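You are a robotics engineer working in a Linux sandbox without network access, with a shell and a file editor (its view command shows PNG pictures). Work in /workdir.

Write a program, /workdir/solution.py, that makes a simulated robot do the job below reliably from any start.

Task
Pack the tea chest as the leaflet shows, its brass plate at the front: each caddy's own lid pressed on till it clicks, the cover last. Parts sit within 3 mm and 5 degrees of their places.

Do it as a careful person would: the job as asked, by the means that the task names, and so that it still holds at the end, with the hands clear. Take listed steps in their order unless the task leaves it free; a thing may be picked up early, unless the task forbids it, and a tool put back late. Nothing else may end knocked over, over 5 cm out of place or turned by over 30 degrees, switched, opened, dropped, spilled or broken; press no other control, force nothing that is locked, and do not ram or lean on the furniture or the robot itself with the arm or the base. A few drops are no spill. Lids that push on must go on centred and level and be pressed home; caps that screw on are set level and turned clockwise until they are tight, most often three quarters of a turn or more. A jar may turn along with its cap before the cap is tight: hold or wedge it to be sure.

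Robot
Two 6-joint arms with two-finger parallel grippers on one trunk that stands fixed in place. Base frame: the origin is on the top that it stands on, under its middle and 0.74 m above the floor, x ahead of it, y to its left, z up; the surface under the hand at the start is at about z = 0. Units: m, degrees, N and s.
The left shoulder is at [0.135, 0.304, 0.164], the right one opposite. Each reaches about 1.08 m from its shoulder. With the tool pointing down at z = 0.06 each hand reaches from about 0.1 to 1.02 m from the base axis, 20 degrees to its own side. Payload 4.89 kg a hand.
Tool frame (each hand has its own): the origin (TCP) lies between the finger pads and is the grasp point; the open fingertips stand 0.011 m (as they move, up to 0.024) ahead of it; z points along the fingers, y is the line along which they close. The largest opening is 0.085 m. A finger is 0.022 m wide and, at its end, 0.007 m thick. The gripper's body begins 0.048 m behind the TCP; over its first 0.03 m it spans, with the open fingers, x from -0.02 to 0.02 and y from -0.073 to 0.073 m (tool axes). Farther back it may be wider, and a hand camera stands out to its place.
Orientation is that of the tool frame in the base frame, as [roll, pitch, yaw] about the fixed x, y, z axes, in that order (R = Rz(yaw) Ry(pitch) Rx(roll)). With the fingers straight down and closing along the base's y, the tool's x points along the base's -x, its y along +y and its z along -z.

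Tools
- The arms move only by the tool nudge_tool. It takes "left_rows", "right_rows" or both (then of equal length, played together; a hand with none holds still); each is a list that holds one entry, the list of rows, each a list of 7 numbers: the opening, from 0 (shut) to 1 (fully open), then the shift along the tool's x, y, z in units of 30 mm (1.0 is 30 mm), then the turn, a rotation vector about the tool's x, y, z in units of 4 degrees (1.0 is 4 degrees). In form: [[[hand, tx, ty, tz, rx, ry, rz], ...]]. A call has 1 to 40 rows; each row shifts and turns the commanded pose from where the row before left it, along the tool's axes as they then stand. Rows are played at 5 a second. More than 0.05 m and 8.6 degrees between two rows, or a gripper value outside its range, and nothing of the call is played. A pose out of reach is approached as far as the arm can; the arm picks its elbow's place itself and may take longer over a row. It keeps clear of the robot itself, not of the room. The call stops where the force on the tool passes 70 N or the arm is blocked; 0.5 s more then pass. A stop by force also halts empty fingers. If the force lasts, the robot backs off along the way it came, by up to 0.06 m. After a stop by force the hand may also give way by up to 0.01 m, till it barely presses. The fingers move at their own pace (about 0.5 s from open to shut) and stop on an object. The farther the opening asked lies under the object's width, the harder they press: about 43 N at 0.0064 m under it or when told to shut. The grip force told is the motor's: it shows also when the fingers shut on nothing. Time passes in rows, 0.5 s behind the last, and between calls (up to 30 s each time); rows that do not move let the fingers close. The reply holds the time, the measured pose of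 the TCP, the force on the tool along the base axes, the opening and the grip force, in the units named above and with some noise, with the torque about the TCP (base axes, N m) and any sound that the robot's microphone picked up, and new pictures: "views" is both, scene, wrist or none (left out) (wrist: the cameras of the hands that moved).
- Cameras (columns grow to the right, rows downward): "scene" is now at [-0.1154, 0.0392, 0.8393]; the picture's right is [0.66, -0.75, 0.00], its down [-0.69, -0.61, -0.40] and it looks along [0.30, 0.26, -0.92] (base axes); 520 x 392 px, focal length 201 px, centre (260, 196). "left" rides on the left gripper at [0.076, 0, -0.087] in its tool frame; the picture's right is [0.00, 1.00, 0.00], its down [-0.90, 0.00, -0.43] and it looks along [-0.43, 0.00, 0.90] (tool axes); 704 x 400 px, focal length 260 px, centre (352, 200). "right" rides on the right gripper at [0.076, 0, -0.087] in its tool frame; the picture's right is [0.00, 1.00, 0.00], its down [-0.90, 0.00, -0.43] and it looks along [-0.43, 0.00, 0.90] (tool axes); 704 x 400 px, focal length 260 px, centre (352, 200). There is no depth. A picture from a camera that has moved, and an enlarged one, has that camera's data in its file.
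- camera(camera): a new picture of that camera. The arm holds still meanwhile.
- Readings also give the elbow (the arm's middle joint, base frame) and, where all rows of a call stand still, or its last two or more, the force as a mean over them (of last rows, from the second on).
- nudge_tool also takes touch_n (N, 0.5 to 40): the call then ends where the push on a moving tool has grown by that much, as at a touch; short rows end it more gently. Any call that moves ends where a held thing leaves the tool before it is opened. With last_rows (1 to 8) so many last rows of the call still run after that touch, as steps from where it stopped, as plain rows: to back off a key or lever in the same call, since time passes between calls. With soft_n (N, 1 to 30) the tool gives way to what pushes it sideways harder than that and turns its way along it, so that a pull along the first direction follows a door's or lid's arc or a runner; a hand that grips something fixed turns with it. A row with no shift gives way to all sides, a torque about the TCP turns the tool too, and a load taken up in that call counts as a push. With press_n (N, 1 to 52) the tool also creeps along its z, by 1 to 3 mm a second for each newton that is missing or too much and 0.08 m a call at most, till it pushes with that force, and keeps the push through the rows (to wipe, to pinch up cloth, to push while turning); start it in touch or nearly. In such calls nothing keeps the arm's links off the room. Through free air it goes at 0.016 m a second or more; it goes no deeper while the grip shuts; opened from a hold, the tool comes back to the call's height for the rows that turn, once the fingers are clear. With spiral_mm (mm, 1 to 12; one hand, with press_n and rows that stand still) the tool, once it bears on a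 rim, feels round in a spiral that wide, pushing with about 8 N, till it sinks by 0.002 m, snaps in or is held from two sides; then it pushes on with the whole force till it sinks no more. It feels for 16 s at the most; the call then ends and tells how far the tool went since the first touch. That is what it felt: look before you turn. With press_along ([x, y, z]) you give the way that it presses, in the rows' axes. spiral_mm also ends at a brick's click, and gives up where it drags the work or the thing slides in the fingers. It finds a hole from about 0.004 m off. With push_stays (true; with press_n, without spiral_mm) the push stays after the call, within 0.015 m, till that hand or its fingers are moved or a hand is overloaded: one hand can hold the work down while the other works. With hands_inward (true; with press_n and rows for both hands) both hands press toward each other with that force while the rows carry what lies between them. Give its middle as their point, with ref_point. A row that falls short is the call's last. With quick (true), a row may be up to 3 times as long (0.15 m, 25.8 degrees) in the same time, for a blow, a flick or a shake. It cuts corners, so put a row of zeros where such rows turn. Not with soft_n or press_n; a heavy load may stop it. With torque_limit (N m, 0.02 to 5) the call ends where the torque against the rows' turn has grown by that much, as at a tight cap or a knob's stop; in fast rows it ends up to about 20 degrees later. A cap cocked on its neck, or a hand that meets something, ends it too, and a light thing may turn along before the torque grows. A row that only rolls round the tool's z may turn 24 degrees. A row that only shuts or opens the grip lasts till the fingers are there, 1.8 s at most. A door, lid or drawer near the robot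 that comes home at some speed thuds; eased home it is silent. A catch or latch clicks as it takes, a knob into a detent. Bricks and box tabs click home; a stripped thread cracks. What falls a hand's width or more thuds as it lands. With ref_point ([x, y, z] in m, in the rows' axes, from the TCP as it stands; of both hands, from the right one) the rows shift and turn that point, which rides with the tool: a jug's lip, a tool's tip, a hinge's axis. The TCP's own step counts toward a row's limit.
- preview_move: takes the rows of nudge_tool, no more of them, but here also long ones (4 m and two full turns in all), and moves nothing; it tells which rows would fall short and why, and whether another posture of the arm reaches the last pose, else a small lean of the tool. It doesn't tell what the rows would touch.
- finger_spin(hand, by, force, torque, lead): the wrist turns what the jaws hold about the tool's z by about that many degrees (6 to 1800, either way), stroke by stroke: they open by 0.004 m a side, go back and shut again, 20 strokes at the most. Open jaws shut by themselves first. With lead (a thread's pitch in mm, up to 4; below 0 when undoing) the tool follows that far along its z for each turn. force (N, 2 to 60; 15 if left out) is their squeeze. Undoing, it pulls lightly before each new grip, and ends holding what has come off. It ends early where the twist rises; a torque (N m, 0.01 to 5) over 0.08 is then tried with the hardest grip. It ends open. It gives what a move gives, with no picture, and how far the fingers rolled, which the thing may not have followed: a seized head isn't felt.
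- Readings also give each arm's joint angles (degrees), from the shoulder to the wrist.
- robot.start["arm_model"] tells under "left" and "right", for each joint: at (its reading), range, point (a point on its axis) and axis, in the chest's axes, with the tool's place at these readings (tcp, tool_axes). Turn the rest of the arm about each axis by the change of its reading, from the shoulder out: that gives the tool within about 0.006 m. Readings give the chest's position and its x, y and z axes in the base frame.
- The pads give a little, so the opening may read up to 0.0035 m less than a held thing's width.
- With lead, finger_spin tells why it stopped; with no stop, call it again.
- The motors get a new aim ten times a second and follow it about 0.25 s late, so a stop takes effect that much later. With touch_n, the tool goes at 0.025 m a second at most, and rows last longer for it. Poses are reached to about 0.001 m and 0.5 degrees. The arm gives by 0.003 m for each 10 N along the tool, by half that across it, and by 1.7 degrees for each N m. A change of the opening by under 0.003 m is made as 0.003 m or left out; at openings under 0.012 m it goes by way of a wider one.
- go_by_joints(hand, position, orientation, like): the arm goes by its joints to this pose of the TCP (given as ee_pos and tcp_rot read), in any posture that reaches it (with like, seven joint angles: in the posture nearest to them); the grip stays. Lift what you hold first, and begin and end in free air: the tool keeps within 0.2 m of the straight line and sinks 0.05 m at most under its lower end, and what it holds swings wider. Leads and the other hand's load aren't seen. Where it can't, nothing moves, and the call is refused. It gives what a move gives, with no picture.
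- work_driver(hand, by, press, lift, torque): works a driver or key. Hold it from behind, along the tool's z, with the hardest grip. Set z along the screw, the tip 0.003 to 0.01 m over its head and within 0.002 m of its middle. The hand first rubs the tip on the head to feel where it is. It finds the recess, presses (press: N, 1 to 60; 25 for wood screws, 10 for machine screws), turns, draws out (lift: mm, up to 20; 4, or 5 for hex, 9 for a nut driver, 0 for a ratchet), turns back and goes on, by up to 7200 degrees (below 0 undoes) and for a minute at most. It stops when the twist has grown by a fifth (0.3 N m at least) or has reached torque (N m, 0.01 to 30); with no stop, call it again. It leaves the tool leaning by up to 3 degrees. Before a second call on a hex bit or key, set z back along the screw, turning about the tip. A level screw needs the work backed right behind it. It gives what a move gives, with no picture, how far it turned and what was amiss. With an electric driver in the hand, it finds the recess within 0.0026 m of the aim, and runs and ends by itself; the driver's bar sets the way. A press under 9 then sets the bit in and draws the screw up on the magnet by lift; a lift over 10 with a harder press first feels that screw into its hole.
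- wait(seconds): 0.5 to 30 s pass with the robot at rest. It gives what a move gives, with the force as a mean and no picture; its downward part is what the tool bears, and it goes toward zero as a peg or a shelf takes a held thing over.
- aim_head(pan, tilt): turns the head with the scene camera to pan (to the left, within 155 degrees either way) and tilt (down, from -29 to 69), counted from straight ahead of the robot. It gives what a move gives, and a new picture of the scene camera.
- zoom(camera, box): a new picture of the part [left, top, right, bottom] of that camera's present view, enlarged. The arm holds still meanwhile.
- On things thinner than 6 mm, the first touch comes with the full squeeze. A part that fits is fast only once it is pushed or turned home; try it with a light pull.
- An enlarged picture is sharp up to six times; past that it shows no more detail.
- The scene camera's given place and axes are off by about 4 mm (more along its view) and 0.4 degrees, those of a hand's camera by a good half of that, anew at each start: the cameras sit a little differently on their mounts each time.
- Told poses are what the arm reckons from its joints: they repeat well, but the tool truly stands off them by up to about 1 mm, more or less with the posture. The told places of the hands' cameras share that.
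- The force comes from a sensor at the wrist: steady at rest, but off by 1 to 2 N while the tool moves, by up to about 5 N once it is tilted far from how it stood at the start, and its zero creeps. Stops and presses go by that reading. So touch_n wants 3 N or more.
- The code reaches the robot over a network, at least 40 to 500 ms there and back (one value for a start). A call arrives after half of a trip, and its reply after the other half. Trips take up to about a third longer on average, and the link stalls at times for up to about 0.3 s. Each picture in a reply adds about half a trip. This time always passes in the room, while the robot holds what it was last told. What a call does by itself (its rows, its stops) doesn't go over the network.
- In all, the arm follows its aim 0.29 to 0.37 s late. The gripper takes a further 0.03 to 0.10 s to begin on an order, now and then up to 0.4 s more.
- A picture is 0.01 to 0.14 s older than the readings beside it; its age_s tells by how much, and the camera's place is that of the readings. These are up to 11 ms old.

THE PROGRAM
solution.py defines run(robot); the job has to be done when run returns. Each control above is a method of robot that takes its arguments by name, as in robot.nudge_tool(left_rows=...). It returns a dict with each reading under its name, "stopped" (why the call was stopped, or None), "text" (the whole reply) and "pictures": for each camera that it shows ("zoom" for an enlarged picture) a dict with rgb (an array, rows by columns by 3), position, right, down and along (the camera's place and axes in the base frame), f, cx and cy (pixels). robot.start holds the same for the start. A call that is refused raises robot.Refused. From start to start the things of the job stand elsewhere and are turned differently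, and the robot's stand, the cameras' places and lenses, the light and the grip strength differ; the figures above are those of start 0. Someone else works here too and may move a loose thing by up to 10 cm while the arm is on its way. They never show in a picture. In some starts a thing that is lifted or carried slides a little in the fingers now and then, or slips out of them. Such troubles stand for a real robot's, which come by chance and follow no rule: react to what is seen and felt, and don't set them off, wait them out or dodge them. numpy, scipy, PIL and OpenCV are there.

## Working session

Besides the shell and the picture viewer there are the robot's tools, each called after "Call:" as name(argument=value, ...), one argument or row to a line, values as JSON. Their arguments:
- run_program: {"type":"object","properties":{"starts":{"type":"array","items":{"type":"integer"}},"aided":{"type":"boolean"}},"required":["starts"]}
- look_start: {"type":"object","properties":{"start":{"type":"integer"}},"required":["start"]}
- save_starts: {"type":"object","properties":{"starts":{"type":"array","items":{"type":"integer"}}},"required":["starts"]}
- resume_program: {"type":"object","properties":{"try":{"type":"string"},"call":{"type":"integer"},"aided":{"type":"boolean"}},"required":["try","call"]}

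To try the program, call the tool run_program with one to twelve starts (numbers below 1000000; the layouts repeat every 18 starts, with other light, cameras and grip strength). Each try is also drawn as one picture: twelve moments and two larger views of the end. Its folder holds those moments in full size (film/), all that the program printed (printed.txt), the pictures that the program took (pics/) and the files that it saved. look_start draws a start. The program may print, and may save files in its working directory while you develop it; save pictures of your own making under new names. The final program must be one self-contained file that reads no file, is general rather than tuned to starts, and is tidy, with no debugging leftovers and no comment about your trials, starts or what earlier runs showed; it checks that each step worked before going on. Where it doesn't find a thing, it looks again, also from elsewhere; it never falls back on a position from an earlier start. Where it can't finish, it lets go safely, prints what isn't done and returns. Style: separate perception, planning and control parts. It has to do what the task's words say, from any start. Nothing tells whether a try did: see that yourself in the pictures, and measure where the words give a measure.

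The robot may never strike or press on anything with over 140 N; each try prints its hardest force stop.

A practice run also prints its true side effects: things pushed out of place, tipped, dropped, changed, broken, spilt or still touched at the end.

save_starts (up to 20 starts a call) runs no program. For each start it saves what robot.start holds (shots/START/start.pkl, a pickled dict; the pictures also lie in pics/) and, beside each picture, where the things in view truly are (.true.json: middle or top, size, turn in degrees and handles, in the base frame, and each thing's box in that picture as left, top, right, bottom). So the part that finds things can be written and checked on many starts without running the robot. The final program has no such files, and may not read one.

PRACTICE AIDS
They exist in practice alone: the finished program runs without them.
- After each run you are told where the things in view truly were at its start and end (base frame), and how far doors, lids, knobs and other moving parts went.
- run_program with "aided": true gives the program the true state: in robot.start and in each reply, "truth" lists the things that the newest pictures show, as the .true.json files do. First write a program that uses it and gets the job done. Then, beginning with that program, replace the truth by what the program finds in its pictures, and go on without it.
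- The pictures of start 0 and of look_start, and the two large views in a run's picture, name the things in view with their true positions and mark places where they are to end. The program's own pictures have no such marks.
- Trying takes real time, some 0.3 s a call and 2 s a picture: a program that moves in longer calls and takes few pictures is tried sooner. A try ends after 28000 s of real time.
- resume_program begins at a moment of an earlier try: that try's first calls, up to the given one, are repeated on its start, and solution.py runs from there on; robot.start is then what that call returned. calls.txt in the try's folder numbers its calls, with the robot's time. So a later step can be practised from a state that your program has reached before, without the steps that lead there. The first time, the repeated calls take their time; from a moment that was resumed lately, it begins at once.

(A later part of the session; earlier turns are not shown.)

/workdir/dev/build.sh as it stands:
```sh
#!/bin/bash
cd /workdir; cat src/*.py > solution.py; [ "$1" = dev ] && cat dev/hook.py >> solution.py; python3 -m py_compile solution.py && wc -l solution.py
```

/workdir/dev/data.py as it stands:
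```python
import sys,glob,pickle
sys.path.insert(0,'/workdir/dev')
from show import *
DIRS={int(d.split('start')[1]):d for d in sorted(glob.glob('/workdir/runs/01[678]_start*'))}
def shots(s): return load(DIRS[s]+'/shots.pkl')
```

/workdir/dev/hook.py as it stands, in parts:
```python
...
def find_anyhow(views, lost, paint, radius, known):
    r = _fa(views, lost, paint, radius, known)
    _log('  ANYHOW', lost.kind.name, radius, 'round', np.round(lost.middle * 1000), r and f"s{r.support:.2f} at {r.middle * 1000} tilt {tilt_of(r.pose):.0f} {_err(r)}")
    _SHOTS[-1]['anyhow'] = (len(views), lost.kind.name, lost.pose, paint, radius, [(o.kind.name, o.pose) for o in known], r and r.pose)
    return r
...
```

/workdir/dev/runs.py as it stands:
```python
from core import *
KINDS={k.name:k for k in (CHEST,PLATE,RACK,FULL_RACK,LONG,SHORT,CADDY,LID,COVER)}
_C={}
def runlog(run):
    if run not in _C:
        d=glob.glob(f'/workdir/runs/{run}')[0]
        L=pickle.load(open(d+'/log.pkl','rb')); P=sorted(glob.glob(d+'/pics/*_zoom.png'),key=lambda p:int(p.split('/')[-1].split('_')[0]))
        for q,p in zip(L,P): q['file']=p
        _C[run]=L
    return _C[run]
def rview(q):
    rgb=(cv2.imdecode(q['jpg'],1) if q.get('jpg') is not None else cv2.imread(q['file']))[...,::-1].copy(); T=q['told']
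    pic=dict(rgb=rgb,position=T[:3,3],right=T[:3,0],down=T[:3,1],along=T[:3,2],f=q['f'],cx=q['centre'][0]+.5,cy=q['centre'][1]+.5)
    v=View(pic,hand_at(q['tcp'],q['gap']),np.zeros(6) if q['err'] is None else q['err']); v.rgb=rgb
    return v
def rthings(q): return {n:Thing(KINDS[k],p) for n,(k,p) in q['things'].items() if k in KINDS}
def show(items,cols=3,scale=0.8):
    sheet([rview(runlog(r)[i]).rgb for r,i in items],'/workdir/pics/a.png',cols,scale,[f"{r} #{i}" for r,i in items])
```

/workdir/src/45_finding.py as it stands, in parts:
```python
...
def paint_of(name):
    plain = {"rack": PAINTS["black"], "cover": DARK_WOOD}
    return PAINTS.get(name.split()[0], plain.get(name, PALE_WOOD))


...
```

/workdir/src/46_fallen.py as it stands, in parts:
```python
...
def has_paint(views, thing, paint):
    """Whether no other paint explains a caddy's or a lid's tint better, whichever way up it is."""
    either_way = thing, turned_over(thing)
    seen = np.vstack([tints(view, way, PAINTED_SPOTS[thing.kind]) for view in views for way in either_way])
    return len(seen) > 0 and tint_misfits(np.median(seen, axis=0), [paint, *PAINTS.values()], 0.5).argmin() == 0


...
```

```bash
cd /workdir/dev; cat core.py | head -20 | cut -c1-160; timeout 500 python3 t_all.py '[0]' 2>&1 | tail -8 | cut -c1-200; cat > t_sm.py <<'E'
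from runs import *
L=runlog('056_start134'); q=L[39]
W=rthings(q); name='first short divider'
views=[rview(L[i]) for i in (37,38,39)]
g=find_anyhow(views,W[name],paint_of(name),0.05,[t for n,t in W.items() if n!=name and n!='cover'])
print(g.middle,g.support)
print(has_paint(views,W['black lid'],paint_of('black lid')))
E
python3 t_sm.py 2>&1 | tail -3 | cut -c1-200
```

```text
import sys,glob,time;sys.path.insert(0,'/workdir/dev')
for f in sorted(glob.glob('/workdir/src/[0-4]*.py')): exec(compile(open(f).read(),f,'exec'))
from data import DIRS,shots,load,sheet
import pickle
np.set_printoptions(precision=2,suppress=True,linewidth=170)
def mkview(q,err=None): return View(q,hand_at(q['tcp'],q['gap']),np.zeros(6) if err is None else err)
def truth(s,q=None):
    T=pickle.load(open(DIRS[s]+'/truth.pkl','rb')) if s!=17 else {}
    ts=list(T.values()) if T else [t for q2 in shots(s) for t in q2['truth']]
    D={t['name']+(str(t['centre'][0]) if 'short' in t['name'] else ''):t for t in ts}
    if q: D.update({t['name']+(str(t['centre'][0]) if 'short' in t['name'] else ''):t for t in q['truth']})
    W={}
    for n,t in D.items():
        k={'long':LONG,'short':SHORT}.get(n.split()[0]) or (CADDY if 'tea caddy' in n else LID if 'caddy lid' in n else COVER if 'cover' in n else None)
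        if k: W[n]=Thing(k,upright(*t['centre'][:2],t['foot_top_z'][0],t['yaw']+90));W[n].colour=n.split()[0]
    x,y=W['long divider'].place[:2]
    W['chest']=Thing(CHEST,upright(x,y-0.235));W['rack']=Thing(RACK,upright(x-0.04,y))
    return W
def overlay(v,things,k=2,others=()):
    im=cv2.resize(v.image.clip(0,255).astype('u1'),None,fx=k,fy=k,interpolation=cv2.INTER_CUBIC)
0 040_start72 chest [0.24 0.38] llllrrrrrrrrrrr[cover: tab l:w22 0/0y-6>0/0y-0  | SEAT r] 11
[0.36 0.2  0.01] 0.8521669130888637
False
```

Call:
run_program(
  starts=[162,163,164,165,169,171,174,175,176,177,178,179],
  aided=false,
)

```text
start 162: the program ran to its end; ended at 1080 s after 808 calls; force stops 0; side effects: none; picture: runs/057_start162/film.png
truly, at the start (base frame, m): long divider middle [0.237, 0.62, 0.026], turned -90.0 degrees; green tea caddy middle [0.223, 0.137, 0.03], turned -2.0 degrees; red tea caddy middle [0.061, 0.156, 0.03], turned 16.0 degrees; yellow tea caddy middle [0.242, 0.204, 0.03], turned -90.0 degrees; blue tea caddy middle [0.101, 0.233, 0.03], turned -81.0 degrees; white tea caddy middle [0.183, 0.057, 0.03], turned -105.0 degrees; black tea caddy middle [0.134, 0.147, 0.03], turned -99.0 degrees; chest cover middle [0.338, 0.669, 0.037], turned -96.0 degrees; green caddy lid middle [0.288, 0.023, 0.008], turned -91.0 degrees; red caddy lid middle [0.31, 0.221, 0.008], turned -100.0 degrees; yellow caddy lid middle [0.374, 0.298, 0.008], turned -9.0 degrees; blue caddy lid middle [0.38, 0.133, 0.008], turned -95.0 degrees; white caddy lid middle [0.392, 0.22, 0.008], turned -87.0 degrees; black caddy lid middle [0.374, 0.388, 0.008], turned -83.0 degrees; leaflet middle [0.543, -0.065, 0.133], turned -90.0 degrees; leaflet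 middle [0.537, 0.42, 0.133], turned -90.0 degrees
truly, at the end (base frame, m): long divider middle [0.239, 0.385, 0.03], turned 90.0 degrees; short divider middle [0.239, 0.414, 0.03], turned -180.0 degrees; short divider middle [0.24, 0.356, 0.03], turned 180.0 degrees; green tea caddy middle [0.268, 0.444, 0.038], turned -91.0 degrees; red tea caddy middle [0.267, 0.386, 0.038], turned -92.0 degrees; yellow tea caddy middle [0.268, 0.327, 0.038], turned -90.0 degrees; blue tea caddy middle [0.21, 0.443, 0.038], turned -89.0 degrees; white tea caddy middle [0.21, 0.386, 0.038], turned -90.0 degrees; chest cover middle [0.239, 0.386, 0.071], turned -90.0 degrees; green caddy lid middle [0.268, 0.444, 0.066], turned -137.0 degrees; red caddy lid middle [0.267, 0.386, 0.066], turned -145.0 degrees; yellow caddy lid middle [0.268, 0.327, 0.066], turned 35.0 degrees; blue caddy lid middle [0.21, 0.443, 0.066], turned 40.0 degrees; white caddy lid middle [0.21, 0.386, 0.066], turned -42.0 degrees; black caddy lid middle [0.21, 0.327, 0.066], turned -38.0 degrees; tea chest middle [0.238, 0.385, 0.021], turned -90.0 degrees
blue lid: the right arm stopped: stopped in row 7 (left hand): the arm was blocked (arm near the other arm); the commanded pose is now the measured one
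cover: it caught on a rim
The tea chest is packed.
16 done real 1028 cpu 37 sim 1080 calls 808 pics 99

start 163: the program ran to its end; ended at 862 s after 667 calls; force stops 0; side effects: none; picture: runs/057_start163/film.png
truly, at the start (base frame, m): long divider middle [0.287, 0.62, 0.026], turned -90.0 degrees; short divider middle [0.247, 0.62, 0.026], turned -90.0 degrees; short divider middle [0.207, 0.62, 0.026], turned -90.0 degrees; green tea caddy middle [0.289, 0.148, 0.03], turned -81.0 degrees; red tea caddy middle [0.122, 0.161, 0.03], turned -88.0 degrees; yellow tea caddy middle [0.291, 0.241, 0.03], turned -83.0 degrees; blue tea caddy middle [0.162, 0.347, 0.03], turned -84.0 degrees; white tea caddy middle [0.202, 0.036, 0.03], turned -119.0 degrees; black tea caddy middle [0.197, 0.146, 0.03], turned -78.0 degrees; chest cover middle [0.414, 0.61, 0.037], turned -95.0 degrees; green caddy lid middle [0.299, 0.019, 0.008], turned -52.0 degrees; red caddy lid middle [0.375, 0.225, 0.008], turned -101.0 degrees; yellow caddy lid middle [0.433, 0.304, 0.008], turned -103.0 degrees; blue caddy lid middle [0.393, 0.149, 0.008], turned -95.0 degrees; white caddy lid middle [0.457, 0.225, 0.008], turned -81.0 degrees; black caddy lid middle [0.434, 0.453, 0.008], turned -110.0 degrees
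truly, at the end (base frame, m): long divider middle [0.289, 0.386, 0.03], turned 90.0 degrees; short divider middle [0.289, 0.415, 0.03], turned 180.0 degrees; short divider middle [0.289, 0.357, 0.03], turned 180.0 degrees; green tea caddy middle [0.318, 0.444, 0.038], turned -91.0 degrees; red tea caddy middle [0.318, 0.387, 0.038], turned -90.0 degrees; yellow tea caddy middle [0.319, 0.328, 0.038], turned -91.0 degrees; blue tea caddy middle [0.261, 0.444, 0.038], turned -90.0 degrees; white tea caddy middle [0.259, 0.387, 0.038], turned -90.0 degrees; black tea caddy middle [0.26, 0.329, 0.038], turned -90.0 degrees; chest cover middle [0.288, 0.386, 0.071], turned -90.0 degrees; green caddy lid middle [0.318, 0.444, 0.066], turned -8.0 degrees; red caddy lid middle [0.318, 0.387, 0.066], turned -56.0 degrees; yellow caddy lid middle [0.319, 0.328, 0.066], turned -57.0 degrees; blue caddy lid middle [0.261, 0.444, 0.066], turned -52.0 degrees; white caddy lid middle [0.259, 0.387, 0.066], turned -36.0 degrees; black caddy lid middle [0.26, 0.329, 0.066], turned 160.0 degrees
The tea chest is packed.
16 done real 818 cpu 33 sim 862 calls 667 pics 86

start 164: the program ran to its end; ended at 1412 s after 794 calls; force stops 0; side effects: none; picture: runs/057_start164/film.png
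truly, at the start (base frame, m): long divider middle [0.287, 0.62, 0.026], turned -90.0 degrees; short divider middle [0.247, 0.62, 0.026], turned -90.0 degrees; short divider middle [0.207, 0.62, 0.026], turned -90.0 degrees; green tea caddy middle [0.294, 0.144, 0.03], turned -80.0 degrees; red tea caddy middle [0.108, 0.195, 0.03], turned -62.0 degrees; yellow tea caddy middle [0.293, 0.239, 0.03], turned -93.0 degrees; blue tea caddy middle [0.209, 0.233, 0.03], turned -73.0 degrees; white tea caddy middle [0.227, 0.048, 0.03], turned -38.0 degrees; black tea caddy middle [0.214, 0.139, 0.03], turned -77.0 degrees; chest cover middle [0.384, 0.649, 0.037], turned -83.0 degrees; green caddy lid middle [0.333, 0.067, 0.008], turned -80.0 degrees; red caddy lid middle [0.36, 0.233, 0.008], turned -85.0 degrees; yellow caddy lid middle [0.429, 0.311, 0.008], turned -87.0 degrees; blue caddy lid middle [0.397, 0.147, 0.008], turned -80.0 degrees; white caddy lid middle [0.445, 0.223, 0.008], turned -72.0 degrees; black caddy lid middle [0.408, 0.477, 0.008], turned -116.0 degrees
truly, at the end (base frame, m): long divider middle [0.289, 0.386, 0.03], turned 90.0 degrees; short divider middle [0.289, 0.415, 0.03], turned 180.0 degrees; short divider middle [0.289, 0.357, 0.03], turned 180.0 degrees; green tea caddy middle [0.318, 0.445, 0.038], turned -90.0 degrees; red tea caddy middle [0.319, 0.386, 0.038], turned -90.0 degrees; yellow tea caddy middle [0.319, 0.328, 0.038], turned -91.0 degrees; blue tea caddy middle [0.26, 0.445, 0.038], turned -90.0 degrees; white tea caddy middle [0.259, 0.386, 0.038], turned -92.0 degrees; black tea caddy middle [0.261, 0.328, 0.038], turned -91.0 degrees; chest cover middle [0.288, 0.386, 0.071], turned -90.0 degrees; green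 caddy lid middle [0.318, 0.445, 0.066], turned -35.0 degrees; red caddy lid middle [0.319, 0.386, 0.066], turned -90.0 degrees; yellow caddy lid middle [0.319, 0.328, 0.066], turned -43.0 degrees; blue caddy lid middle [0.26, 0.445, 0.066], turned -100.0 degrees; white caddy lid middle [0.259, 0.386, 0.066], turned -27.0 degrees; black caddy lid middle [0.261, 0.328, 0.066], turned -158.0 degrees
blue lid: the fingers did not close on it
The tea chest is packed.
16 done real 1237 cpu 62 sim 1412 calls 794 pics 108

start 165: the program ran to its end; ended at 868 s after 657 calls; force stops 0; side effects: none; picture: runs/057_start165/film.png
truly, at the start (base frame, m): long divider middle [0.287, 0.22, 0.026], turned -90.0 degrees; short divider middle [0.247, 0.22, 0.026], turned -90.0 degrees; short divider middle [0.207, 0.22, 0.026], turned -90.0 degrees; green tea caddy middle [0.292, -0.246, 0.03], turned -93.0 degrees; red tea caddy middle [0.114, -0.221, 0.03], turned -59.0 degrees; yellow tea caddy middle [0.293, -0.151, 0.03], turned -89.0 degrees; blue tea caddy middle [0.148, -0.084, 0.03], turned -125.0 degrees; white tea caddy middle [0.192, -0.337, 0.03], turned -92.0 degrees; black tea caddy middle [0.206, -0.162, 0.03], turned -106.0 degrees; chest cover middle [0.394, 0.247, 0.037], turned -82.0 degrees; green caddy lid middle [0.356, -0.374, 0.008], turned -74.0 degrees; red caddy lid middle [0.364, -0.178, 0.008], turned -91.0 degrees; yellow caddy lid middle [0.43, -0.1, 0.008], turned -98.0 degrees; blue caddy lid middle [0.366, -0.298, 0.008], turned -72.0 degrees; white caddy lid middle [0.442, -0.217, 0.008], turned -91.0 degrees; black caddy lid middle [0.403, 0.06, 0.008], turned -62.0 degrees
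truly, at the end (base frame, m): long divider middle [0.288, -0.014, 0.03], turned 89.0 degrees; short divider middle [0.289, 0.015, 0.03], turned 0.0 degrees; short divider middle [0.287, -0.043, 0.03], turned 180.0 degrees; green tea caddy middle [0.318, 0.043, 0.038], turned -90.0 degrees; red tea caddy middle [0.318, -0.016, 0.038], turned -91.0 degrees; yellow tea caddy middle [0.316, -0.073, 0.038], turned -91.0 degrees; blue tea caddy middle [0.26, 0.042, 0.038], turned -90.0 degrees; white tea caddy middle [0.26, -0.015, 0.038], turned -91.0 degrees; black tea caddy middle [0.259, -0.073, 0.038], turned -91.0 degrees; chest cover middle [0.288, -0.015, 0.071], turned -91.0 degrees; green caddy lid middle [0.318, 0.043, 0.066], turned -29.0 degrees; red caddy lid middle [0.318, -0.016, 0.066], turned -47.0 degrees; yellow caddy lid middle [0.316, -0.073, 0.066], turned -54.0 degrees; blue caddy lid middle [0.26, 0.042, 0.066], turned -27.0 degrees; white caddy lid middle [0.26, -0.015, 0.066], turned -46.0 degrees; black caddy lid middle [0.259, -0.073, 0.066], turned -30.0 degrees
black lid: the fingers did not close on it
The tea chest is packed.
16 done real 857 cpu 52 sim 868 calls 657 pics 92

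start 169: the program ran to its end; ended at 1075 s after 700 calls; force stops 0; side effects: none; picture: runs/057_start169/film.png
truly, at the start (base frame, m): long divider middle [0.287, 0.67, 0.026], turned -90.0 degrees; short divider middle [0.247, 0.67, 0.026], turned -90.0 degrees; short divider middle [0.207, 0.67, 0.026], turned -90.0 degrees; green tea caddy middle [0.302, 0.204, 0.03], turned -95.0 degrees; red tea caddy middle [0.091, 0.168, 0.03], turned -69.0 degrees; yellow tea caddy middle [0.298, 0.285, 0.03], turned -81.0 degrees; blue tea caddy middle [0.156, 0.3, 0.03], turned -79.0 degrees; white tea caddy middle [0.266, 0.124, 0.03], turned -54.0 degrees; black tea caddy middle [0.188, 0.172, 0.03], turned -88.0 degrees; chest cover middle [0.385, 0.643, 0.037], turned -90.0 degrees; green caddy lid middle [0.442, 0.133, 0.008], turned -92.0 degrees; red caddy lid middle [0.375, 0.285, 0.008], turned -8.0 degrees; yellow caddy lid middle [0.408, 0.355, 0.008], turned 92.0 degrees; blue caddy lid middle [0.392, 0.203, 0.008], turned -90.0 degrees; white caddy lid middle [0.448, 0.271, 0.008], turned -96.0 degrees; black caddy lid middle [0.405, 0.43, 0.008], turned -111.0 degrees
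truly, at the end (base frame, m): long divider middle [0.289, 0.434, 0.03], turned 90.0 degrees; short divider middle [0.289, 0.463, 0.03], turned -180.0 degrees; short divider middle [0.289, 0.405, 0.03], turned 180.0 degrees; green tea caddy middle [0.318, 0.492, 0.038], turned -91.0 degrees; red tea caddy middle [0.317, 0.434, 0.038], turned -91.0 degrees; yellow tea caddy middle [0.318, 0.376, 0.038], turned -90.0 degrees; blue tea caddy middle [0.261, 0.492, 0.038], turned -92.0 degrees; black tea caddy middle [0.26, 0.376, 0.038], turned -90.0 degrees; chest cover middle [0.288, 0.433, 0.071], turned -90.0 degrees; green caddy lid middle [0.318, 0.492, 0.066], turned -47.0 degrees; red caddy lid middle [0.317, 0.434, 0.066], turned 36.0 degrees; yellow caddy lid middle [0.318, 0.376, 0.066], turned 137.0 degrees; blue caddy lid middle [0.261, 0.492, 0.066], turned -46.0 degrees; white caddy lid middle [0.261, 0.433, 0.066], turned -142.0 degrees; black caddy lid middle [0.26, 0.376, 0.066], turned -156.0 degrees; tea chest middle [0.288, 0.433, 0.021], turned -90.0 degrees
The tea chest is packed.
16 done real 959 cpu 33 sim 1075 calls 700 pics 88

start 171: the program ran to its end; ended at 1059 s after 668 calls; force stops 0; side effects: none; picture: runs/057_start171/film.png
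truly, at the start (base frame, m): long divider middle [0.337, 0.67, 0.026], turned -90.0 degrees; short divider middle [0.297, 0.67, 0.026], turned -90.0 degrees; green tea caddy middle [0.337, 0.2, 0.03], turned -90.0 degrees; red tea caddy middle [0.177, 0.161, 0.03], turned -86.0 degrees; yellow tea caddy middle [0.332, 0.289, 0.03], turned -90.0 degrees; white tea caddy middle [0.276, 0.099, 0.03], turned -80.0 degrees; black tea caddy middle [0.254, 0.2, 0.03], turned -90.0 degrees; chest cover middle [0.431, 0.669, 0.037], turned -96.0 degrees; green caddy lid middle [0.495, 0.105, 0.008], turned -105.0 degrees; red caddy lid middle [0.429, 0.284, 0.008], turned -96.0 degrees; yellow caddy lid middle [0.449, 0.364, 0.008], turned -96.0 degrees; blue caddy lid middle [0.431, 0.189, 0.008], turned -76.0 degrees; white caddy lid middle [0.511, 0.242, 0.008], turned -112.0 degrees; black caddy lid middle [0.45, 0.43, 0.008], turned -90.0 degrees; tea glass middle [0.495, -0.075, 0.053], turned -90.0 degrees; leaflet middle [0.643, -0.015, 0.133], turned -90.0 degrees
truly, at the end (base frame, m): long divider middle [0.34, 0.434, 0.03], turned 90.0 degrees; short divider middle [0.34, 0.463, 0.03], turned -180.0 degrees; short divider middle [0.34, 0.404, 0.03], turned 180.0 degrees; green tea caddy middle [0.368, 0.492, 0.038], turned -90.0 degrees; red tea caddy middle [0.37, 0.434, 0.038], turned -90.0 degrees; yellow tea caddy middle [0.369, 0.375, 0.038], turned -90.0 degrees; blue tea caddy middle [0.311, 0.492, 0.038], turned -90.0 degrees; white tea caddy middle [0.312, 0.434, 0.038], turned -90.0 degrees; black tea caddy middle [0.312, 0.376, 0.038], turned -89.0 degrees; chest cover middle [0.34, 0.433, 0.071], turned -90.0 degrees; green caddy lid middle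 [0.368, 0.492, 0.066], turned -149.0 degrees; red caddy lid middle [0.37, 0.434, 0.066], turned -141.0 degrees; yellow caddy lid middle [0.369, 0.375, 0.066], turned -114.0 degrees; blue caddy lid middle [0.311, 0.492, 0.066], turned -121.0 degrees; white caddy lid middle [0.312, 0.434, 0.066], turned -157.0 degrees; black caddy lid middle [0.312, 0.376, 0.066], turned -134.0 degrees
yellow lid: the fingers did not close on it
The tea chest is packed.
16 done real 984 cpu 48 sim 1059 calls 668 pics 93

start 174: the program ran to its end; ended at 1090 s after 752 calls; force stops 0; side effects: none; picture: runs/057_start174/film.png
truly, at the start (base frame, m): long divider middle [0.337, 0.27, 0.026], turned -90.0 degrees; short divider middle [0.297, 0.27, 0.026], turned -90.0 degrees; short divider middle [0.257, 0.27, 0.026], turned -90.0 degrees; green tea caddy middle [0.328, -0.194, 0.03], turned -91.0 degrees; red tea caddy middle [0.151, -0.239, 0.03], turned -124.0 degrees; yellow tea caddy middle [0.342, -0.121, 0.03], turned -92.0 degrees; blue tea caddy middle [0.182, -0.013, 0.03], turned -124.0 degrees; white tea caddy middle [0.31, -0.308, 0.03], turned -109.0 degrees; black tea caddy middle [0.243, -0.124, 0.03], turned -126.0 degrees; chest cover middle [0.435, 0.262, 0.037], turned -95.0 degrees; green caddy lid middle [0.431, -0.322, 0.008], turned 70.0 degrees; red caddy lid middle [0.409, -0.13, 0.008], turned -90.0 degrees; yellow caddy lid middle [0.482, -0.055, 0.008], turned -119.0 degrees; blue caddy lid middle [0.469, -0.214, 0.008], turned -73.0 degrees; white caddy lid middle [0.484, -0.134, 0.008], turned -89.0 degrees; black caddy lid middle [0.457, 0.056, 0.008], turned -127.0 degrees
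truly, at the end (base frame, m): long divider middle [0.335, 0.034, 0.03], turned -90.0 degrees; short divider middle [0.335, 0.063, 0.03], turned 180.0 degrees; short divider middle [0.335, 0.005, 0.03], turned -180.0 degrees; green tea caddy middle [0.366, 0.092, 0.038], turned -90.0 degrees; red tea caddy middle [0.365, 0.035, 0.038], turned -91.0 degrees; yellow tea caddy middle [0.365, -0.023, 0.038], turned -90.0 degrees; blue tea caddy middle [0.307, 0.093, 0.038], turned -90.0 degrees; white tea caddy middle [0.307, 0.035, 0.038], turned -91.0 degrees; black tea caddy middle [0.307, -0.023, 0.038], turned -89.0 degrees; chest cover middle [0.335, 0.035, 0.071], turned -90.0 degrees; green caddy lid middle [0.366, 0.092, 0.066], turned 31.0 degrees; red caddy lid middle [0.365, 0.035, 0.066], turned -46.0 degrees; yellow caddy lid middle [0.365, -0.023, 0.066], turned -75.0 degrees; blue caddy lid middle [0.307, 0.093, 0.066], turned -117.0 degrees; white caddy lid middle [0.307, 0.035, 0.066], turned -45.0 degrees; black caddy lid middle [0.307, -0.023, 0.066], turned -82.0 degrees
green lid: the green lid was not where it had been
The tea chest is packed.
16 done real 1011 cpu 66 sim 1090 calls 752 pics 114

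start 175: the program ran to its end; ended at 1416 s after 976 calls; force stops 0; side effects: none; picture: runs/057_start175/film.png
truly, at the start (base frame, m): long divider middle [0.287, 0.67, 0.026], turned -90.0 degrees; short divider middle [0.247, 0.67, 0.026], turned -90.0 degrees; green tea caddy middle [0.297, 0.205, 0.03], turned -85.0 degrees; red tea caddy middle [0.129, 0.237, 0.03], turned -77.0 degrees; yellow tea caddy middle [0.298, 0.293, 0.03], turned -80.0 degrees; blue tea caddy middle [0.207, 0.266, 0.03], turned -92.0 degrees; white tea caddy middle [0.214, 0.084, 0.03], turned -101.0 degrees; black tea caddy middle [0.21, 0.181, 0.03], turned -80.0 degrees; chest cover middle [0.407, 0.68, 0.037], turned -90.0 degrees; green caddy lid middle [0.362, 0.125, 0.008], turned -96.0 degrees; red caddy lid middle [0.372, 0.283, 0.008], turned -83.0 degrees; yellow caddy lid middle [0.417, 0.356, 0.008], turned -82.0 degrees; blue caddy lid middle [0.429, 0.175, 0.008], turned -92.0 degrees; white caddy lid middle [0.442, 0.279, 0.008], turned -91.0 degrees; black caddy lid middle [0.404, 0.476, 0.008], turned -86.0 degrees; leaflet middle [0.593, -0.015, 0.133], turned -90.0 degrees
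truly, at the end (base frame, m): long divider middle [0.288, 0.434, 0.03], turned -90.0 degrees; short divider middle [0.288, 0.405, 0.03], turned 180.0 degrees; short divider middle [0.288, 0.463, 0.03], turned -180.0 degrees; green tea caddy middle [0.317, 0.493, 0.038], turned -90.0 degrees; red tea caddy middle [0.318, 0.435, 0.038], turned -89.0 degrees; yellow tea caddy middle [0.317, 0.377, 0.038], turned -90.0 degrees; blue tea caddy middle [0.26, 0.493, 0.038], turned -91.0 degrees; white tea caddy middle [0.26, 0.435, 0.038], turned -90.0 degrees; black tea caddy middle [0.26, 0.377, 0.038], turned -90.0 degrees; chest cover middle [0.288, 0.434, 0.071], turned -90.0 degrees; green caddy lid middle [0.317, 0.493, 0.066], turned -141.0 degrees; red caddy lid middle [0.318, 0.435, 0.066], turned -38.0 degrees; yellow caddy lid middle [0.317, 0.377, 0.066], turned -36.0 degrees; blue caddy lid middle [0.26, 0.493, 0.066], turned -48.0 degrees; white caddy lid middle [0.26, 0.435, 0.066], turned -147.0 degrees; black caddy lid middle [0.26, 0.377, 0.066], turned -127.0 degrees
first short divider: the left arm stopped: stopped in row 2 (left hand): the held thing left the tool; the commanded pose is now the measured one
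red caddy: the right arm stopped: stopped in row 1 (right hand): the held thing left the tool; the commanded pose is now the measured one
blue caddy: the left arm stopped: stopped in row 2 (left hand): the held thing left the tool; the commanded pose is now the measured one
black caddy: the black caddy was not where it had been
black caddy: the right arm stopped: stopped in row 2 (right hand): the held thing left the tool; the commanded pose is now the measured one
black caddy: the black caddy was not seen in the hand
The tea chest is packed.
16 done real 1349 cpu 178 sim 1416 calls 976 pics 150

start 176: the program ran to its end; ended at 840 s after 669 calls; force stops 0; side effects: none; picture: runs/057_start176/film.png
truly, at the start (base frame, m): long divider middle [0.337, 0.27, 0.026], turned -90.0 degrees; short divider middle [0.297, 0.27, 0.026], turned -90.0 degrees; short divider middle [0.257, 0.27, 0.026], turned -90.0 degrees; green tea caddy middle [0.332, -0.2, 0.03], turned -92.0 degrees; red tea caddy middle [0.26, -0.316, 0.03], turned -71.0 degrees; yellow tea caddy middle [0.218, -0.007, 0.03], turned -71.0 degrees; blue tea caddy middle [0.212, -0.099, 0.03], turned -93.0 degrees; white tea caddy middle [0.343, -0.295, 0.03], turned -85.0 degrees; black tea caddy middle [0.207, -0.216, 0.03], turned -78.0 degrees; chest cover middle [0.447, 0.267, 0.037], turned -78.0 degrees; green caddy lid middle [0.505, -0.203, 0.008], turned -88.0 degrees; red caddy lid middle [0.341, -0.127, 0.008], turned -92.0 degrees; yellow caddy lid middle [0.492, -0.042, 0.008], turned -81.0 degrees; blue caddy lid middle [0.413, -0.11, 0.008], turned -68.0 degrees; white caddy lid middle [0.422, -0.206, 0.008], turned -88.0 degrees; black caddy lid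 middle [0.49, 0.033, 0.008], turned -67.0 degrees
truly, at the end (base frame, m): long divider middle [0.336, 0.036, 0.03], turned 90.0 degrees; short divider middle [0.335, 0.065, 0.03], turned 0.0 degrees; short divider middle [0.335, 0.008, 0.03], turned -180.0 degrees; green tea caddy middle [0.365, 0.095, 0.038], turned -91.0 degrees; red tea caddy middle [0.365, 0.037, 0.038], turned -91.0 degrees; yellow tea caddy middle [0.365, -0.022, 0.038], turned -90.0 degrees; blue tea caddy middle [0.307, 0.095, 0.038], turned -90.0 degrees; white tea caddy middle [0.307, 0.036, 0.038], turned -90.0 degrees; chest cover middle [0.336, 0.036, 0.071], turned -90.0 degrees; green caddy lid middle [0.365, 0.095, 0.066], turned -43.0 degrees; red caddy lid middle [0.365, 0.037, 0.066], turned -48.0 degrees; yellow caddy lid middle [0.365, -0.022, 0.066], turned -172.0 degrees; blue caddy lid middle [0.307, 0.095, 0.066], turned 22.0 degrees; white caddy lid middle [0.307, 0.036, 0.066], turned -133.0 degrees; black caddy lid middle [0.307, -0.021, 0.066], turned -23.0 degrees; tea chest middle [0.335, 0.037, 0.021], turned -90.0 degrees
yellow caddy: the fingers did not close on it
The tea chest is packed.
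16 done real 840 cpu 58 sim 840 calls 669 pics 95

start 177: the program ran to its end; ended at 774 s after 653 calls; force stops 0; side effects: none; picture: runs/057_start177/film.png
truly, at the start (base frame, m): long divider middle [0.337, 0.27, 0.026], turned -90.0 degrees; short divider middle [0.297, 0.27, 0.026], turned -90.0 degrees; short divider middle [0.257, 0.27, 0.026], turned -90.0 degrees; green tea caddy middle [0.347, -0.2, 0.03], turned -93.0 degrees; red tea caddy middle [0.25, -0.319, 0.03], turned 167.0 degrees; yellow tea caddy middle [0.336, -0.11, 0.03], turned -78.0 degrees; blue tea caddy middle [0.225, -0.125, 0.03], turned -56.0 degrees; white tea caddy middle [0.34, -0.282, 0.03], turned 57.0 degrees; black tea caddy middle [0.147, -0.066, 0.03], turned -96.0 degrees; chest cover middle [0.433, 0.262, 0.037], turned -86.0 degrees; green caddy lid middle [0.454, -0.277, 0.008], turned -83.0 degrees; red caddy lid middle [0.406, -0.117, 0.008], turned -91.0 degrees; yellow caddy lid middle [0.498, -0.046, 0.008], turned -102.0 degrees; blue caddy lid middle [0.426, -0.191, 0.008], turned -99.0 degrees; white caddy lid middle [0.502, -0.162, 0.008], turned -90.0 degrees; black caddy lid middle [0.493, 0.087, 0.008], turned -82.0 degrees
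truly, at the end (base frame, m): long divider middle [0.336, 0.035, 0.03], turned -91.0 degrees; short divider middle [0.337, 0.063, 0.03], turned 179.0 degrees; short divider middle [0.336, 0.006, 0.03], turned 180.0 degrees; green tea caddy middle [0.366, 0.093, 0.038], turned -91.0 degrees; red tea caddy middle [0.366, 0.035, 0.038], turned -91.0 degrees; yellow tea caddy middle [0.366, -0.022, 0.038], turned -90.0 degrees; blue tea caddy middle [0.308, 0.094, 0.038], turned -91.0 degrees; white tea caddy middle [0.308, 0.035, 0.038], turned -91.0 degrees; black tea caddy middle [0.308, -0.023, 0.038], turned -91.0 degrees; chest cover middle [0.336, 0.034, 0.071], turned -90.0 degrees; green caddy lid middle [0.366, 0.093, 0.066], turned -38.0 degrees; red caddy lid middle [0.366, 0.035, 0.066], turned -2.0 degrees; yellow caddy lid middle [0.366, -0.022, 0.066], turned -147.0 degrees; blue caddy lid middle [0.308, 0.094, 0.066], turned -54.0 degrees; white caddy lid middle [0.308, 0.035, 0.066], turned -45.0 degrees; black caddy lid middle [0.308, -0.023, 0.066], turned -38.0 degrees
The tea chest is packed.
16 done real 765 cpu 36 sim 774 calls 653 pics 93

start 178: the program ran to its end; ended at 796 s after 682 calls; force stops 0; side effects: none; picture: runs/057_start178/film.png
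truly, at the start (base frame, m): long divider middle [0.287, 0.22, 0.026], turned -90.0 degrees; short divider middle [0.247, 0.22, 0.026], turned -90.0 degrees; short divider middle [0.207, 0.22, 0.026], turned -90.0 degrees; green tea caddy middle [0.299, -0.256, 0.03], turned -84.0 degrees; red tea caddy middle [0.094, -0.239, 0.03], turned 127.0 degrees; yellow tea caddy middle [0.291, -0.187, 0.03], turned -94.0 degrees; blue tea caddy middle [0.128, -0.082, 0.03], turned -79.0 degrees; white tea caddy middle [0.254, -0.344, 0.03], turned -85.0 degrees; black tea caddy middle [0.18, -0.153, 0.03], turned -97.0 degrees; chest cover middle [0.376, 0.217, 0.037], turned -92.0 degrees; green caddy lid middle [0.444, -0.28, 0.008], turned -104.0 degrees; red caddy lid middle [0.38, -0.17, 0.008], turned -94.0 degrees; yellow caddy lid middle [0.45, -0.096, 0.008], turned -93.0 degrees; blue caddy lid middle [0.367, -0.25, 0.008], turned -90.0 degrees; white caddy lid middle [0.448, -0.177, 0.008], turned -85.0 degrees; black caddy lid middle [0.424, -0.028, 0.008], turned -82.0 degrees
truly, at the end (base frame, m): long divider middle [0.289, -0.016, 0.03], turned -90.0 degrees; short divider middle [0.289, 0.013, 0.03], turned 0.0 degrees; short divider middle [0.289, -0.045, 0.03], turned 0.0 degrees; green tea caddy middle [0.318, 0.042, 0.038], turned -89.0 degrees; red tea caddy middle [0.318, -0.017, 0.038], turned -91.0 degrees; yellow tea caddy middle [0.318, -0.075, 0.038], turned -91.0 degrees; blue tea caddy middle [0.259, 0.041, 0.038], turned -91.0 degrees; white tea caddy middle [0.26, -0.017, 0.038], turned -91.0 degrees; black tea caddy middle [0.26, -0.075, 0.038], turned -90.0 degrees; chest cover middle [0.289, -0.016, 0.071], turned -90.0 degrees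; green caddy lid middle [0.318, 0.042, 0.066], turned -148.0 degrees; red caddy lid middle [0.318, -0.017, 0.066], turned -54.0 degrees; yellow caddy lid middle [0.318, -0.075, 0.066], turned -3.0 degrees; blue caddy lid middle [0.259, 0.041, 0.066], turned -35.0 degrees; white caddy lid middle [0.26, -0.017, 0.066], turned -40.0 degrees; black caddy lid middle [0.26, -0.075, 0.066], turned -126.0 degrees
The tea chest is packed.
16 done real 793 cpu 37 sim 796 calls 682 pics 92

start 179: the program ran to its end; ended at 924 s after 673 calls; force stops 0; side effects: none; picture: runs/057_start179/film.png
truly, at the start (base frame, m): long divider middle [0.287, 0.22, 0.026], turned -90.0 degrees; short divider middle [0.247, 0.22, 0.026], turned -90.0 degrees; short divider middle [0.207, 0.22, 0.026], turned -90.0 degrees; green tea caddy middle [0.301, -0.261, 0.03], turned 4.0 degrees; red tea caddy middle [0.205, -0.319, 0.03], turned -90.0 degrees; yellow tea caddy middle [0.292, -0.153, 0.03], turned -100.0 degrees; blue tea caddy middle [0.119, -0.056, 0.03], turned -94.0 degrees; white tea caddy middle [0.275, -0.372, 0.03], turned -77.0 degrees; black tea caddy middle [0.137, -0.152, 0.03], turned -97.0 degrees; chest cover middle [0.409, 0.239, 0.037], turned -94.0 degrees; green caddy lid middle [0.4, -0.36, 0.008], turned -94.0 degrees; red caddy lid middle [0.367, -0.175, 0.008], turned -90.0 degrees; yellow caddy lid middle [0.405, -0.103, 0.008], turned -113.0 degrees; blue caddy lid middle [0.411, -0.263, 0.008], turned -95.0 degrees; white caddy lid middle [0.445, -0.19, 0.008], turned -99.0 degrees; black caddy lid middle [0.458, 0.013, 0.008], turned -91.0 degrees
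truly, at the end (base frame, m): long divider middle [0.289, -0.014, 0.03], turned -90.0 degrees; short divider middle [0.289, 0.015, 0.03], turned 0.0 degrees; short divider middle [0.29, -0.043, 0.03], turned 0.0 degrees; green tea caddy middle [0.318, 0.043, 0.038], turned -91.0 degrees; red tea caddy middle [0.318, -0.015, 0.038], turned -90.0 degrees; yellow tea caddy middle [0.319, -0.072, 0.038], turned -91.0 degrees; blue tea caddy middle [0.262, 0.043, 0.038], turned -89.0 degrees; white tea caddy middle [0.26, -0.016, 0.038], turned -90.0 degrees; black tea caddy middle [0.261, -0.074, 0.038], turned -90.0 degrees; chest cover middle [0.289, -0.014, 0.071], turned -90.0 degrees; green caddy lid middle [0.318, 0.043, 0.066], turned -139.0 degrees; red caddy lid middle [0.318, -0.015, 0.066], turned -135.0 degrees; yellow caddy lid middle [0.319, -0.072, 0.066], turned -157.0 degrees; blue caddy lid middle [0.262, 0.043, 0.066], turned -139.0 degrees; white caddy lid middle [0.26, -0.016, 0.066], turned -54.0 degrees; black caddy lid middle [0.261, -0.074, 0.066], turned -145.0 degrees
The tea chest is packed.
16 done real 879 cpu 35 sim 924 calls 673 pics 89
```

```bash
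cd /workdir; n=$(grep -n "SETBACK install the right" runs/057_start162/log.txt | head -1 | cut -d: -f1); sed -n "$((n-22)),$((n+12))p" runs/057_start162/log.txt | cut -c1-190; n=$(grep -n "SETBACK install it caught" runs/057_start162/log.txt | head -1 | cut -d: -f1); echo; sed -n "$((n-24)),$((n+30))p" runs/057_start162/log.txt | cut -c1-160
```

```text
[573 799s]       at (211.5,440.7,93.0 y135.5 t9.9) aim [211.8 439.8  92.8] F [ 0.2 -0.1  0.7]
[574 800s]       at (211.6,440.3,92.3 y135.5 t9.8) aim [211.8 439.8  91.6] F [ 0.4 -0.9  2.2]
[575 802s]       at (211.6,440.3,90.2 y135.5 t9.9) aim [211.8 439.8  90.4] F [-0.  -0.2  0.7]
[576 803s]       at (211.6,440.2,85.3 y135.5 t9.9) aim [211.8 439.8  85. ] F [ 0.4 -0.4  1.3] 5
[577 804s]       at (211.6,440.3,85.1 y135.5 t10.0) aim [211.8 439.8  83.3] F [ 0.3 -0.9  4.2]
[580 808s]   => set_down 1.1
[580 808s] press_home blue lid
[581 808s]    preview r (row 7: the arm would meet the other arm; short by 0.018 m and 0.0 deg
[582 808s]    preview r (row 5: the arm would meet the robot's body; short by 0.023 m and 0.0 
[583 808s]    preview r (row 6: the arm would meet the robot's body; short by 0.002 m and 6.0 
[584 808s]    preview r (row 7: the arm would meet the other arm; short by 0.002 m and 5.0 deg
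[585 808s]    preview r (row 8: the arm would meet the other arm; short by 0.001 m and 4.0 deg
[590 813s]    stopped stopped in row 1 (right hand): the force on the tool changed by as much as was asked; the commanded pose now l heard None gap 0.0109 0.0
[590 813s]       at (203.9,447.0,100.1 y135.5 t9.9) aim [204.  446.4  96. ] F [-0.2  0.   1.7] 4
[591 815s]    stopped None heard snap gap 0.0109 0.0
[591 815s]       at (204.0,447.4,98.8 y135.5 t9.9) aim [203.9 447.  100.1] F [-1.7 -2.6 12.1] 15 [0.17192910027940955, 1.249000902703301e-16, 0.985109326154774]
[592 817s]       at (209.3,440.7,135.3 y135.5 t10.0) aim [209.5 441.9 143.1] F [-0.2 -0.1  0.1]
[592 817s] check_seated blue lid
[592 817s] miss_from_seat blue lid
[594 819s]    stopped stopped in row 7 (left hand): the arm was blocked (arm near the other arm); the commanded pose is now the meas heard None gap 0.0109 0.0853
[594 819s] SETBACK miss_from_seat the right arm stopped: stopped in row 7 (left hand): the arm was blocked (arm near the other arm); the commanded pose is now the measured one
[594 819s] SETBACK check_seated the right arm stopped: stopped in row 7 (left hand): the arm was blocked (arm near the other arm); the commanded pose is now the measured one
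[594 819s] SETBACK install the right arm stopped: stopped in row 7 (left hand): the arm was blocked (arm near the other arm); the commanded pose is now the measured one
[595 820s]       at (212.5,426.0,151.0 y111.7 t8.0) aim [212.4 426.  151.2] F [-0.1  0.   0.1]
[595 820s] install blue lid
[595 820s] check_seated blue lid
[595 820s] miss_from_seat blue lid
[596 820s]    preview r (row 1: the arm would meet the other arm; short by 0.003 m and 5.0 deg
[597 820s]    preview r (row 1: the arm would meet the other arm; short by 0.002 m and 6.0 deg
[600 823s]  picture#73 right (229.4,368.2,156.1 y59.9 t0.1) f364
[600 823s]   fit#73 refit chest 0.94 (238.0,383.7,0.4 y0.1 t0.0) moved[-0.3 -0.1  0.3] 
[600 823s]   fit#73 refit lid 0.86 (208.9,442.5,58.5 y135.6 t0.0) moved[ 0.4  0.8 -0. ] 
[600 823s]   => miss_from_seat 0.8
[600 823s] install white lid
[600 823s] examine white lid

[766 1028s]       at (238.9,384.1,123.9 y14.7 t0.3) aim [237.4 384.5 121.9] F [ 0.4 -2.3  3.8]
[767 1029s]       at (239.5,384.3,123.9 y14.8 t0.3) aim [239.4 384.5 121.9] F [-1.4 -2.2  4. ]
[768 1030s]       at (239.7,385.3,123.9 y14.7 t0.1) aim [238.4 385.5 121.9] F [-0.1 -2.6  4. ]
[769 1032s]       at (238.4,384.1,123.8 y14.8 t0.2) aim [237.4 383.5 121.9] F [1.5 0.4 3. ]
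[770 1033s]       at (239.2,383.8,123.8 y14.8 t0.5) aim [239.4 383.5 121.9] F [-2.  -0.8  3.1]
[771 1034s]       at (238.6,384.7,123.8 y14.7 t0.2) aim [237.4 385.5 121.9] F [ 0.9 -2.5  3.7]
[772 1036s]       at (239.8,385.9,123.8 y14.7 t0.2) aim [239.4 385.5 121.9] F [-1.3 -2.   4. ]
[773 1037s]       at (239.3,383.5,123.9 y14.7 t0.4) aim [238.4 382.5 121.9] F [0.5 1.2 3. ]
[774 1039s]       at (238.8,383.0,123.9 y14.7 t0.3) aim [237.4 382.5 121.9] F [0.9 0.8 3.2]
[775 1040s]       at (237.9,384.0,123.8 y14.7 t0.2) aim [236.4 384.5 121.9] F [ 1.2 -2.2  4.1]
[776 1041s]       at (239.5,382.7,123.8 y14.8 t0.5) aim [239.4 382.5 121.9] F [-1.9  0.3  3.4]
[777 1043s]       at (238.3,383.3,124.0 y14.8 t0.2) aim [236.4 383.5 121.9] F [ 2.2 -1.1  3.6]
[778 1044s]       at (240.7,384.0,123.8 y14.7 t0.3) aim [240.4 384.5 121.9] F [-2.3 -1.6  4.3]
[779 1046s]       at (241.0,383.6,123.8 y14.7 t0.4) aim [240.4 383.5 121.9] F [-1.1  1.   3.5]
[780 1047s]       at (237.9,385.5,123.8 y14.7 t0.2) aim [236.4 385.5 121.9] F [ 1.6 -2.1  4.3]
[781 1048s]       at (238.8,386.3,123.7 y14.8 t0.2) aim [238.4 386.5 121.9] F [-1.3 -2.5  4. ]
[782 1050s]       at (237.5,383.2,123.8 y14.7 t0.3) aim [236.4 382.5 121.9] F [1.2 0.9 3.2]
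[783 1051s]       at (238.4,381.9,123.7 y14.8 t0.4) aim [238.4 381.5 121.9] F [-1.6  0.1  3.4]
[784 1052s]       at (241.0,385.2,123.6 y14.7 t0.2) aim [240.4 385.5 121.9] F [-1.2 -2.8  4.7]
[785 1054s]       at (238.6,386.5,123.7 y14.8 t0.2) aim [237.4 386.5 121.9] F [ 2.  -1.7  3.9]
[786 1055s]       at (240.5,383.4,123.6 y14.8 t0.5) aim [240.4 382.5 121.9] F [-1.3  0.7  3.4]
[787 1056s]       at (238.7,381.6,123.7 y14.7 t0.3) aim [237.4 381.5 121.9] F [1.4 0.6 2.7]
[788 1058s]       at (239.5,385.9,123.4 y14.8 t0.2) aim [239.4 386.5 121.9] F [-1.4 -2.6  4.2]
[788 1058s] SETBACK set_down it caught on a rim
[788 1058s] SETBACK install it caught on a rim
[789 1059s] install cover
[789 1059s] bring_over
[792 1060s]  picture#97 right (272.2,393.0,181.2 y14.8 t0.3) f277
[792 1060s]   fit#97 fit_held cover 0.65 (271.8,392.8,100.5 y4.1 t0.3) moved[-0.2 -0.  -0. ] 
[792 1060s]   fit#97 fit_held cover 0.81 (271.9,392.3,99.7 y4.1 t0.3) moved[-0.1 -0.5 -0.9] 
[792 1060s]   fit#97 fit_held cover 0.81 (271.9,392.3,99.7 y4.1 t0.3) moved[-0.1 -0.5 -0.9] 
[792 1060s]   fit#97 fit_held cover 0.80 (271.9,392.3,99.7 y4.1 t0.3) moved[-0.1 -0.5 -0.9] 
[792 1060s]   fit#97 refit chest 0.85 (238.0,384.0,0.1 y0.1 t0.0) moved[-0.2  0.2 -0.3] 
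[792 1060s] set_down  
[794 1063s]       at (239.2,385.8,131.8 y10.8 t0.2) aim [238.4 385.2 131.6] F [ 0.1 -0.2 -1.8]
[795 1065s]       at (239.2,386.0,124.1 y10.8 t0.2) aim [238.4 385.2 123.6] F [-0.1 -0.5 -1.3]
[796 1066s]       at (239.3,385.7,122.5 y10.8 t0.2) aim [238.4 385.2 122.4] F [-0.1 -0.5 -1.2]
[797 1068s]       at (239.3,385.9,122.1 y10.8 t0.2) aim [238.4 385.2 121.2] F [-0.1 -0.5 -1.2]
[798 1069s]       at (239.2,385.8,120.3 y10.8 t0.2) aim [238.4 385.2 120. ] F [-0.2 -0.4 -1.4]
[799 1070s]       at (239.3,385.8,117.0 y10.8 t0.3) aim [238.4 385.2 116.6] F [ 0.3 -0.4 -1.2] 5
[800 1072s]       at (239.0,385.7,115.7 y10.8 t0.2) aim [238.4 385.2 115. ] F [ 0.2 -1.  -0.5]
[801 1073s]       at (239.1,385.6,115.4 y10.8 t0.2) aim [238.4 385.2 113. ] F [-0.3 -3.3  3.4]
[804 1076s]   => set_down -0.2
[804 1076s] check_seated cover
[804 1076s] miss_from_seat cover
[807 1078s]  picture#98 right (223.5,375.2,156.0 y29.8 t0.2) f336
[807 1078s]   fit#98 refit cover 0.83 (238.9,384.6,34.1 y0.1 t0.0) moved[ 0.8  0.6 -0. ] 
[807 1078s]   => miss_from_seat 1.0
[808 1080s] {'preview_move': [148, 45, 0], 'nudge_tool': [114, 237, 428], 'zoom': [99, 59, 0], 'nudge_tool/short': [447, 626, 652]}
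[808 1080s] END ['black caddy', 'black lid', 'blue caddy', 'blue lid', 'cover', 'first short divider', 'green caddy', 'green lid', 'long divider', 'red caddy', 
```

```bash
cd /workdir; dev/build.sh; grep -n "#" solution.py | grep -v "^[0-9]*:# ------\|^[0-9]*:    # ------" | cut -c1-150; grep -n -i "start \|trial\|run 0\|debug\|todo\|print(\|open(\|truth" solution.py | cut -c1-140
```

```text
2628 solution.py
185:SKIN = 0.3 * MM         # a solid does not hide what lies this near its surface
186:EDGE_STEP = 2.5 * MM    # between the points of an outline
235:    support: float = 0.0            # the share of its outline that a picture bore out
236:    misfits: np.ndarray = None      # how badly each paint has explained its looks so far
290:PLATE = Kind("brass plate", [Block((-67, -66), (-24, 24), (10, 24))])       # in the chest's axes
334:SHOULDER = Kind("shoulder", [Drum(75, (0, 210))])       # lies level, and swings round the foot
402:FAINT_EDGE = 0.012      # contrast per pixel of an edge that counts by half
574:# What each kind shows from above: the height of that figure, the figure, and a cell size for it.
634:# A tint is redness, blueness and lightness, measured against the table's.
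639:SHEEN = np.array([-0.03, 0.1, -0.07])       # what any glossy paint fades to
744:# The centred lines of print on a label: their height, half their width in degrees, and how much
745:# each counts. The blank strips lie between and beside them.
851:SLANTS = 24     # a picture's edges are sorted by so many directions of their normals
1132:HAND_CAMERA = pose((0.076, 0, -0.087), turn("y", -25.3) @ turn("z", 90))      # in the tool's axes
1138:    SIDESTEP = 0.134        # the wrist passes the foot's axis at this distance
1140:    RING, WRIST_RING = 0.29, 0.21       # on a route the TCP and the wrist keep so far from the foot's axis
1141:    STATIONS = ((35, 0.33, 0.36), (90, 0.4, 0.26), (150, 0.5, 0.36))    # to park at: bearing, distance, height
1146:        self.backdrop = np.inf      # the x at which the leaflets stand, leaning back to the wall
1245:CLOSE, WIDE = (0, -0.01, 0.24), (0, -0.045, 0.34)       # where the point looked at lies, in the camera's axes
1274:    grounded: bool = False      # the fingertips have to go down to what the thing lies on
1275:    righting: np.ndarray = field(default_factory=pose)      # how the closing fingers move the thing
1342:# For a thing that stands and goes to its seat.
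1401:CARRY_CLEARANCE = 0.085     # of a carried thing's foot above the table
1403:APPROACH = 0.045            # the fingers come to a thing, and leave it, along their length by so much
1467:        self.barred = set()     # tool poses that the arm has turned out not to reach
1650:        self.station = 0        # where it is parked, if it is
1655:        self.aim, self.aim_known = self.tool, True      # the commanded pose, reckoned from the rows
1807:# Heights above its seat at which a part may catch on a rim of the chest, a caddy or the rack.
1811:JAMMED_WITHIN = 0.018       # a divider that is held askew jams in its grooves, and comes free once it is let go of
1821:        self.axes = turn("z", np.degrees(np.arctan2(seat[1, 0], seat[0, 0])))       # level, with the seat's x
1930:ABOVE_FINGERS = (138, 0, 566, 243)      # the part of a hand's picture that the fingers leave free
1931:ATTEMPTS = 10       # at each step of the job
1932:MOVES = 7           # of things in one attempt
1943:    onward: "Move" = None           # the other arm's move, if that one takes the thing over in the air
1944:    in_hand: np.ndarray = None      # the thing's pose in the tool's axes, once it is held
1956:        self.astray = {}        # for each thing that is not where it was, the stations left to look from
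1957:        self.failed_picks = []  # where the fingertips were
1958:        self.misses = 0         # grasps that have failed in a row
1959:        self.move = None        # the one whose thing is in a hand
1961:        self.leaves = {}        # each caddy's pattern of tea leaves, as seen along with its label
1962:        self.packed = set()     # let go of in the chest
1963:        self.home = set()       # and felt or heard to be right down
1964:        self.unchecked = LIDS   # to be looked at again before the cover hides them
2248:            for arm in arms[:2] if chains else ():      # each is to be tried out with the other one aside
2333:        self.failed_picks.append(grip.fingertips(self.things[name]))        # until it has worked
523:    """The amounts of each free move that put most of the outlines on edges, by narrowing trials."""
532:        trials = np.vstack([best, best + width * chance.standard_normal((250 * len(best), len(best)))])
533:        columns = np.clip(np.rint(trials @ leverage.T).astype(int) + half, 0, 2 * half)
534:        best = trials[np.argmax(reward[rows, columns].mean(axis=1) - 0.004 * (trials ** 2).sum(axis=1))]
693:def footprint(thing):
699:    if not view.shows(footprint(patch)).all():
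702:    table = covered_by(view, footprint(patch)) & (distance_from(explained) > 16)
738:        ys = start + np.arange(0, 0.02, 0.002)
1196:        """Legs of poses from start to goal, at that height or above and round the arm's own foot."""
1454:def fingerprint(tool):
1470:        key = fingerprint(tool), opening
1492:        if self.barred & {fingerprint(carry.pick), fingerprint(carry.drop)}:
1924:    arm.follow(line(arm.aim, shifted(arm.aim, *0.005 * unit((start - end)[:3, 3]))))
2229:                chooser.barred |= {fingerprint(tool) for tool in (carry.pick, carry.drop) if not arm.can_work_at(tool)}
2296:            if not any(view.frames(footprint(patch)).all() for view in views):
2605:                print(f"{title}: {setback}")
2622:            print("Not done:", ", ".join(part.name for part in steps))
2624:            print("The tea chest is packed.")
```

```bash
cd /workdir; ls runs/057_start174/film | head -20; python3 -c "
from PIL import Image
import glob
for f in sorted(glob.glob('runs/057_start174/film/*'))[-3:]: print(f, Image.open(f).size)"; cat dev/mk.sh; grep -n -i "leaflet" dev/run_collect.py | head -5 | cut -c1-220
```

```text
00_0s.png
01_40s.png
02_82s.png
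03_124s.png
04_177s.png
05_250s.png
06_384s.png
07_532s.png
08_700s.png
09_820s.png
10_957s.png
11_1090s.png
runs/057_start174/film/09_820s.png (640, 400)
runs/057_start174/film/10_957s.png (640, 400)
runs/057_start174/film/11_1090s.png (640, 400)
#!/bin/bash
cd /workdir; sed '/^#GEOM/r src/10_geometry.py' dev/collect.py > solution.py; cat $1 >> solution.py
11:    k=1150/f;note(keep(robot.zoom(camera='scene',box=[260-260/k,196-196/k,260+260/k,196+196/k]),'leaflet'))
```

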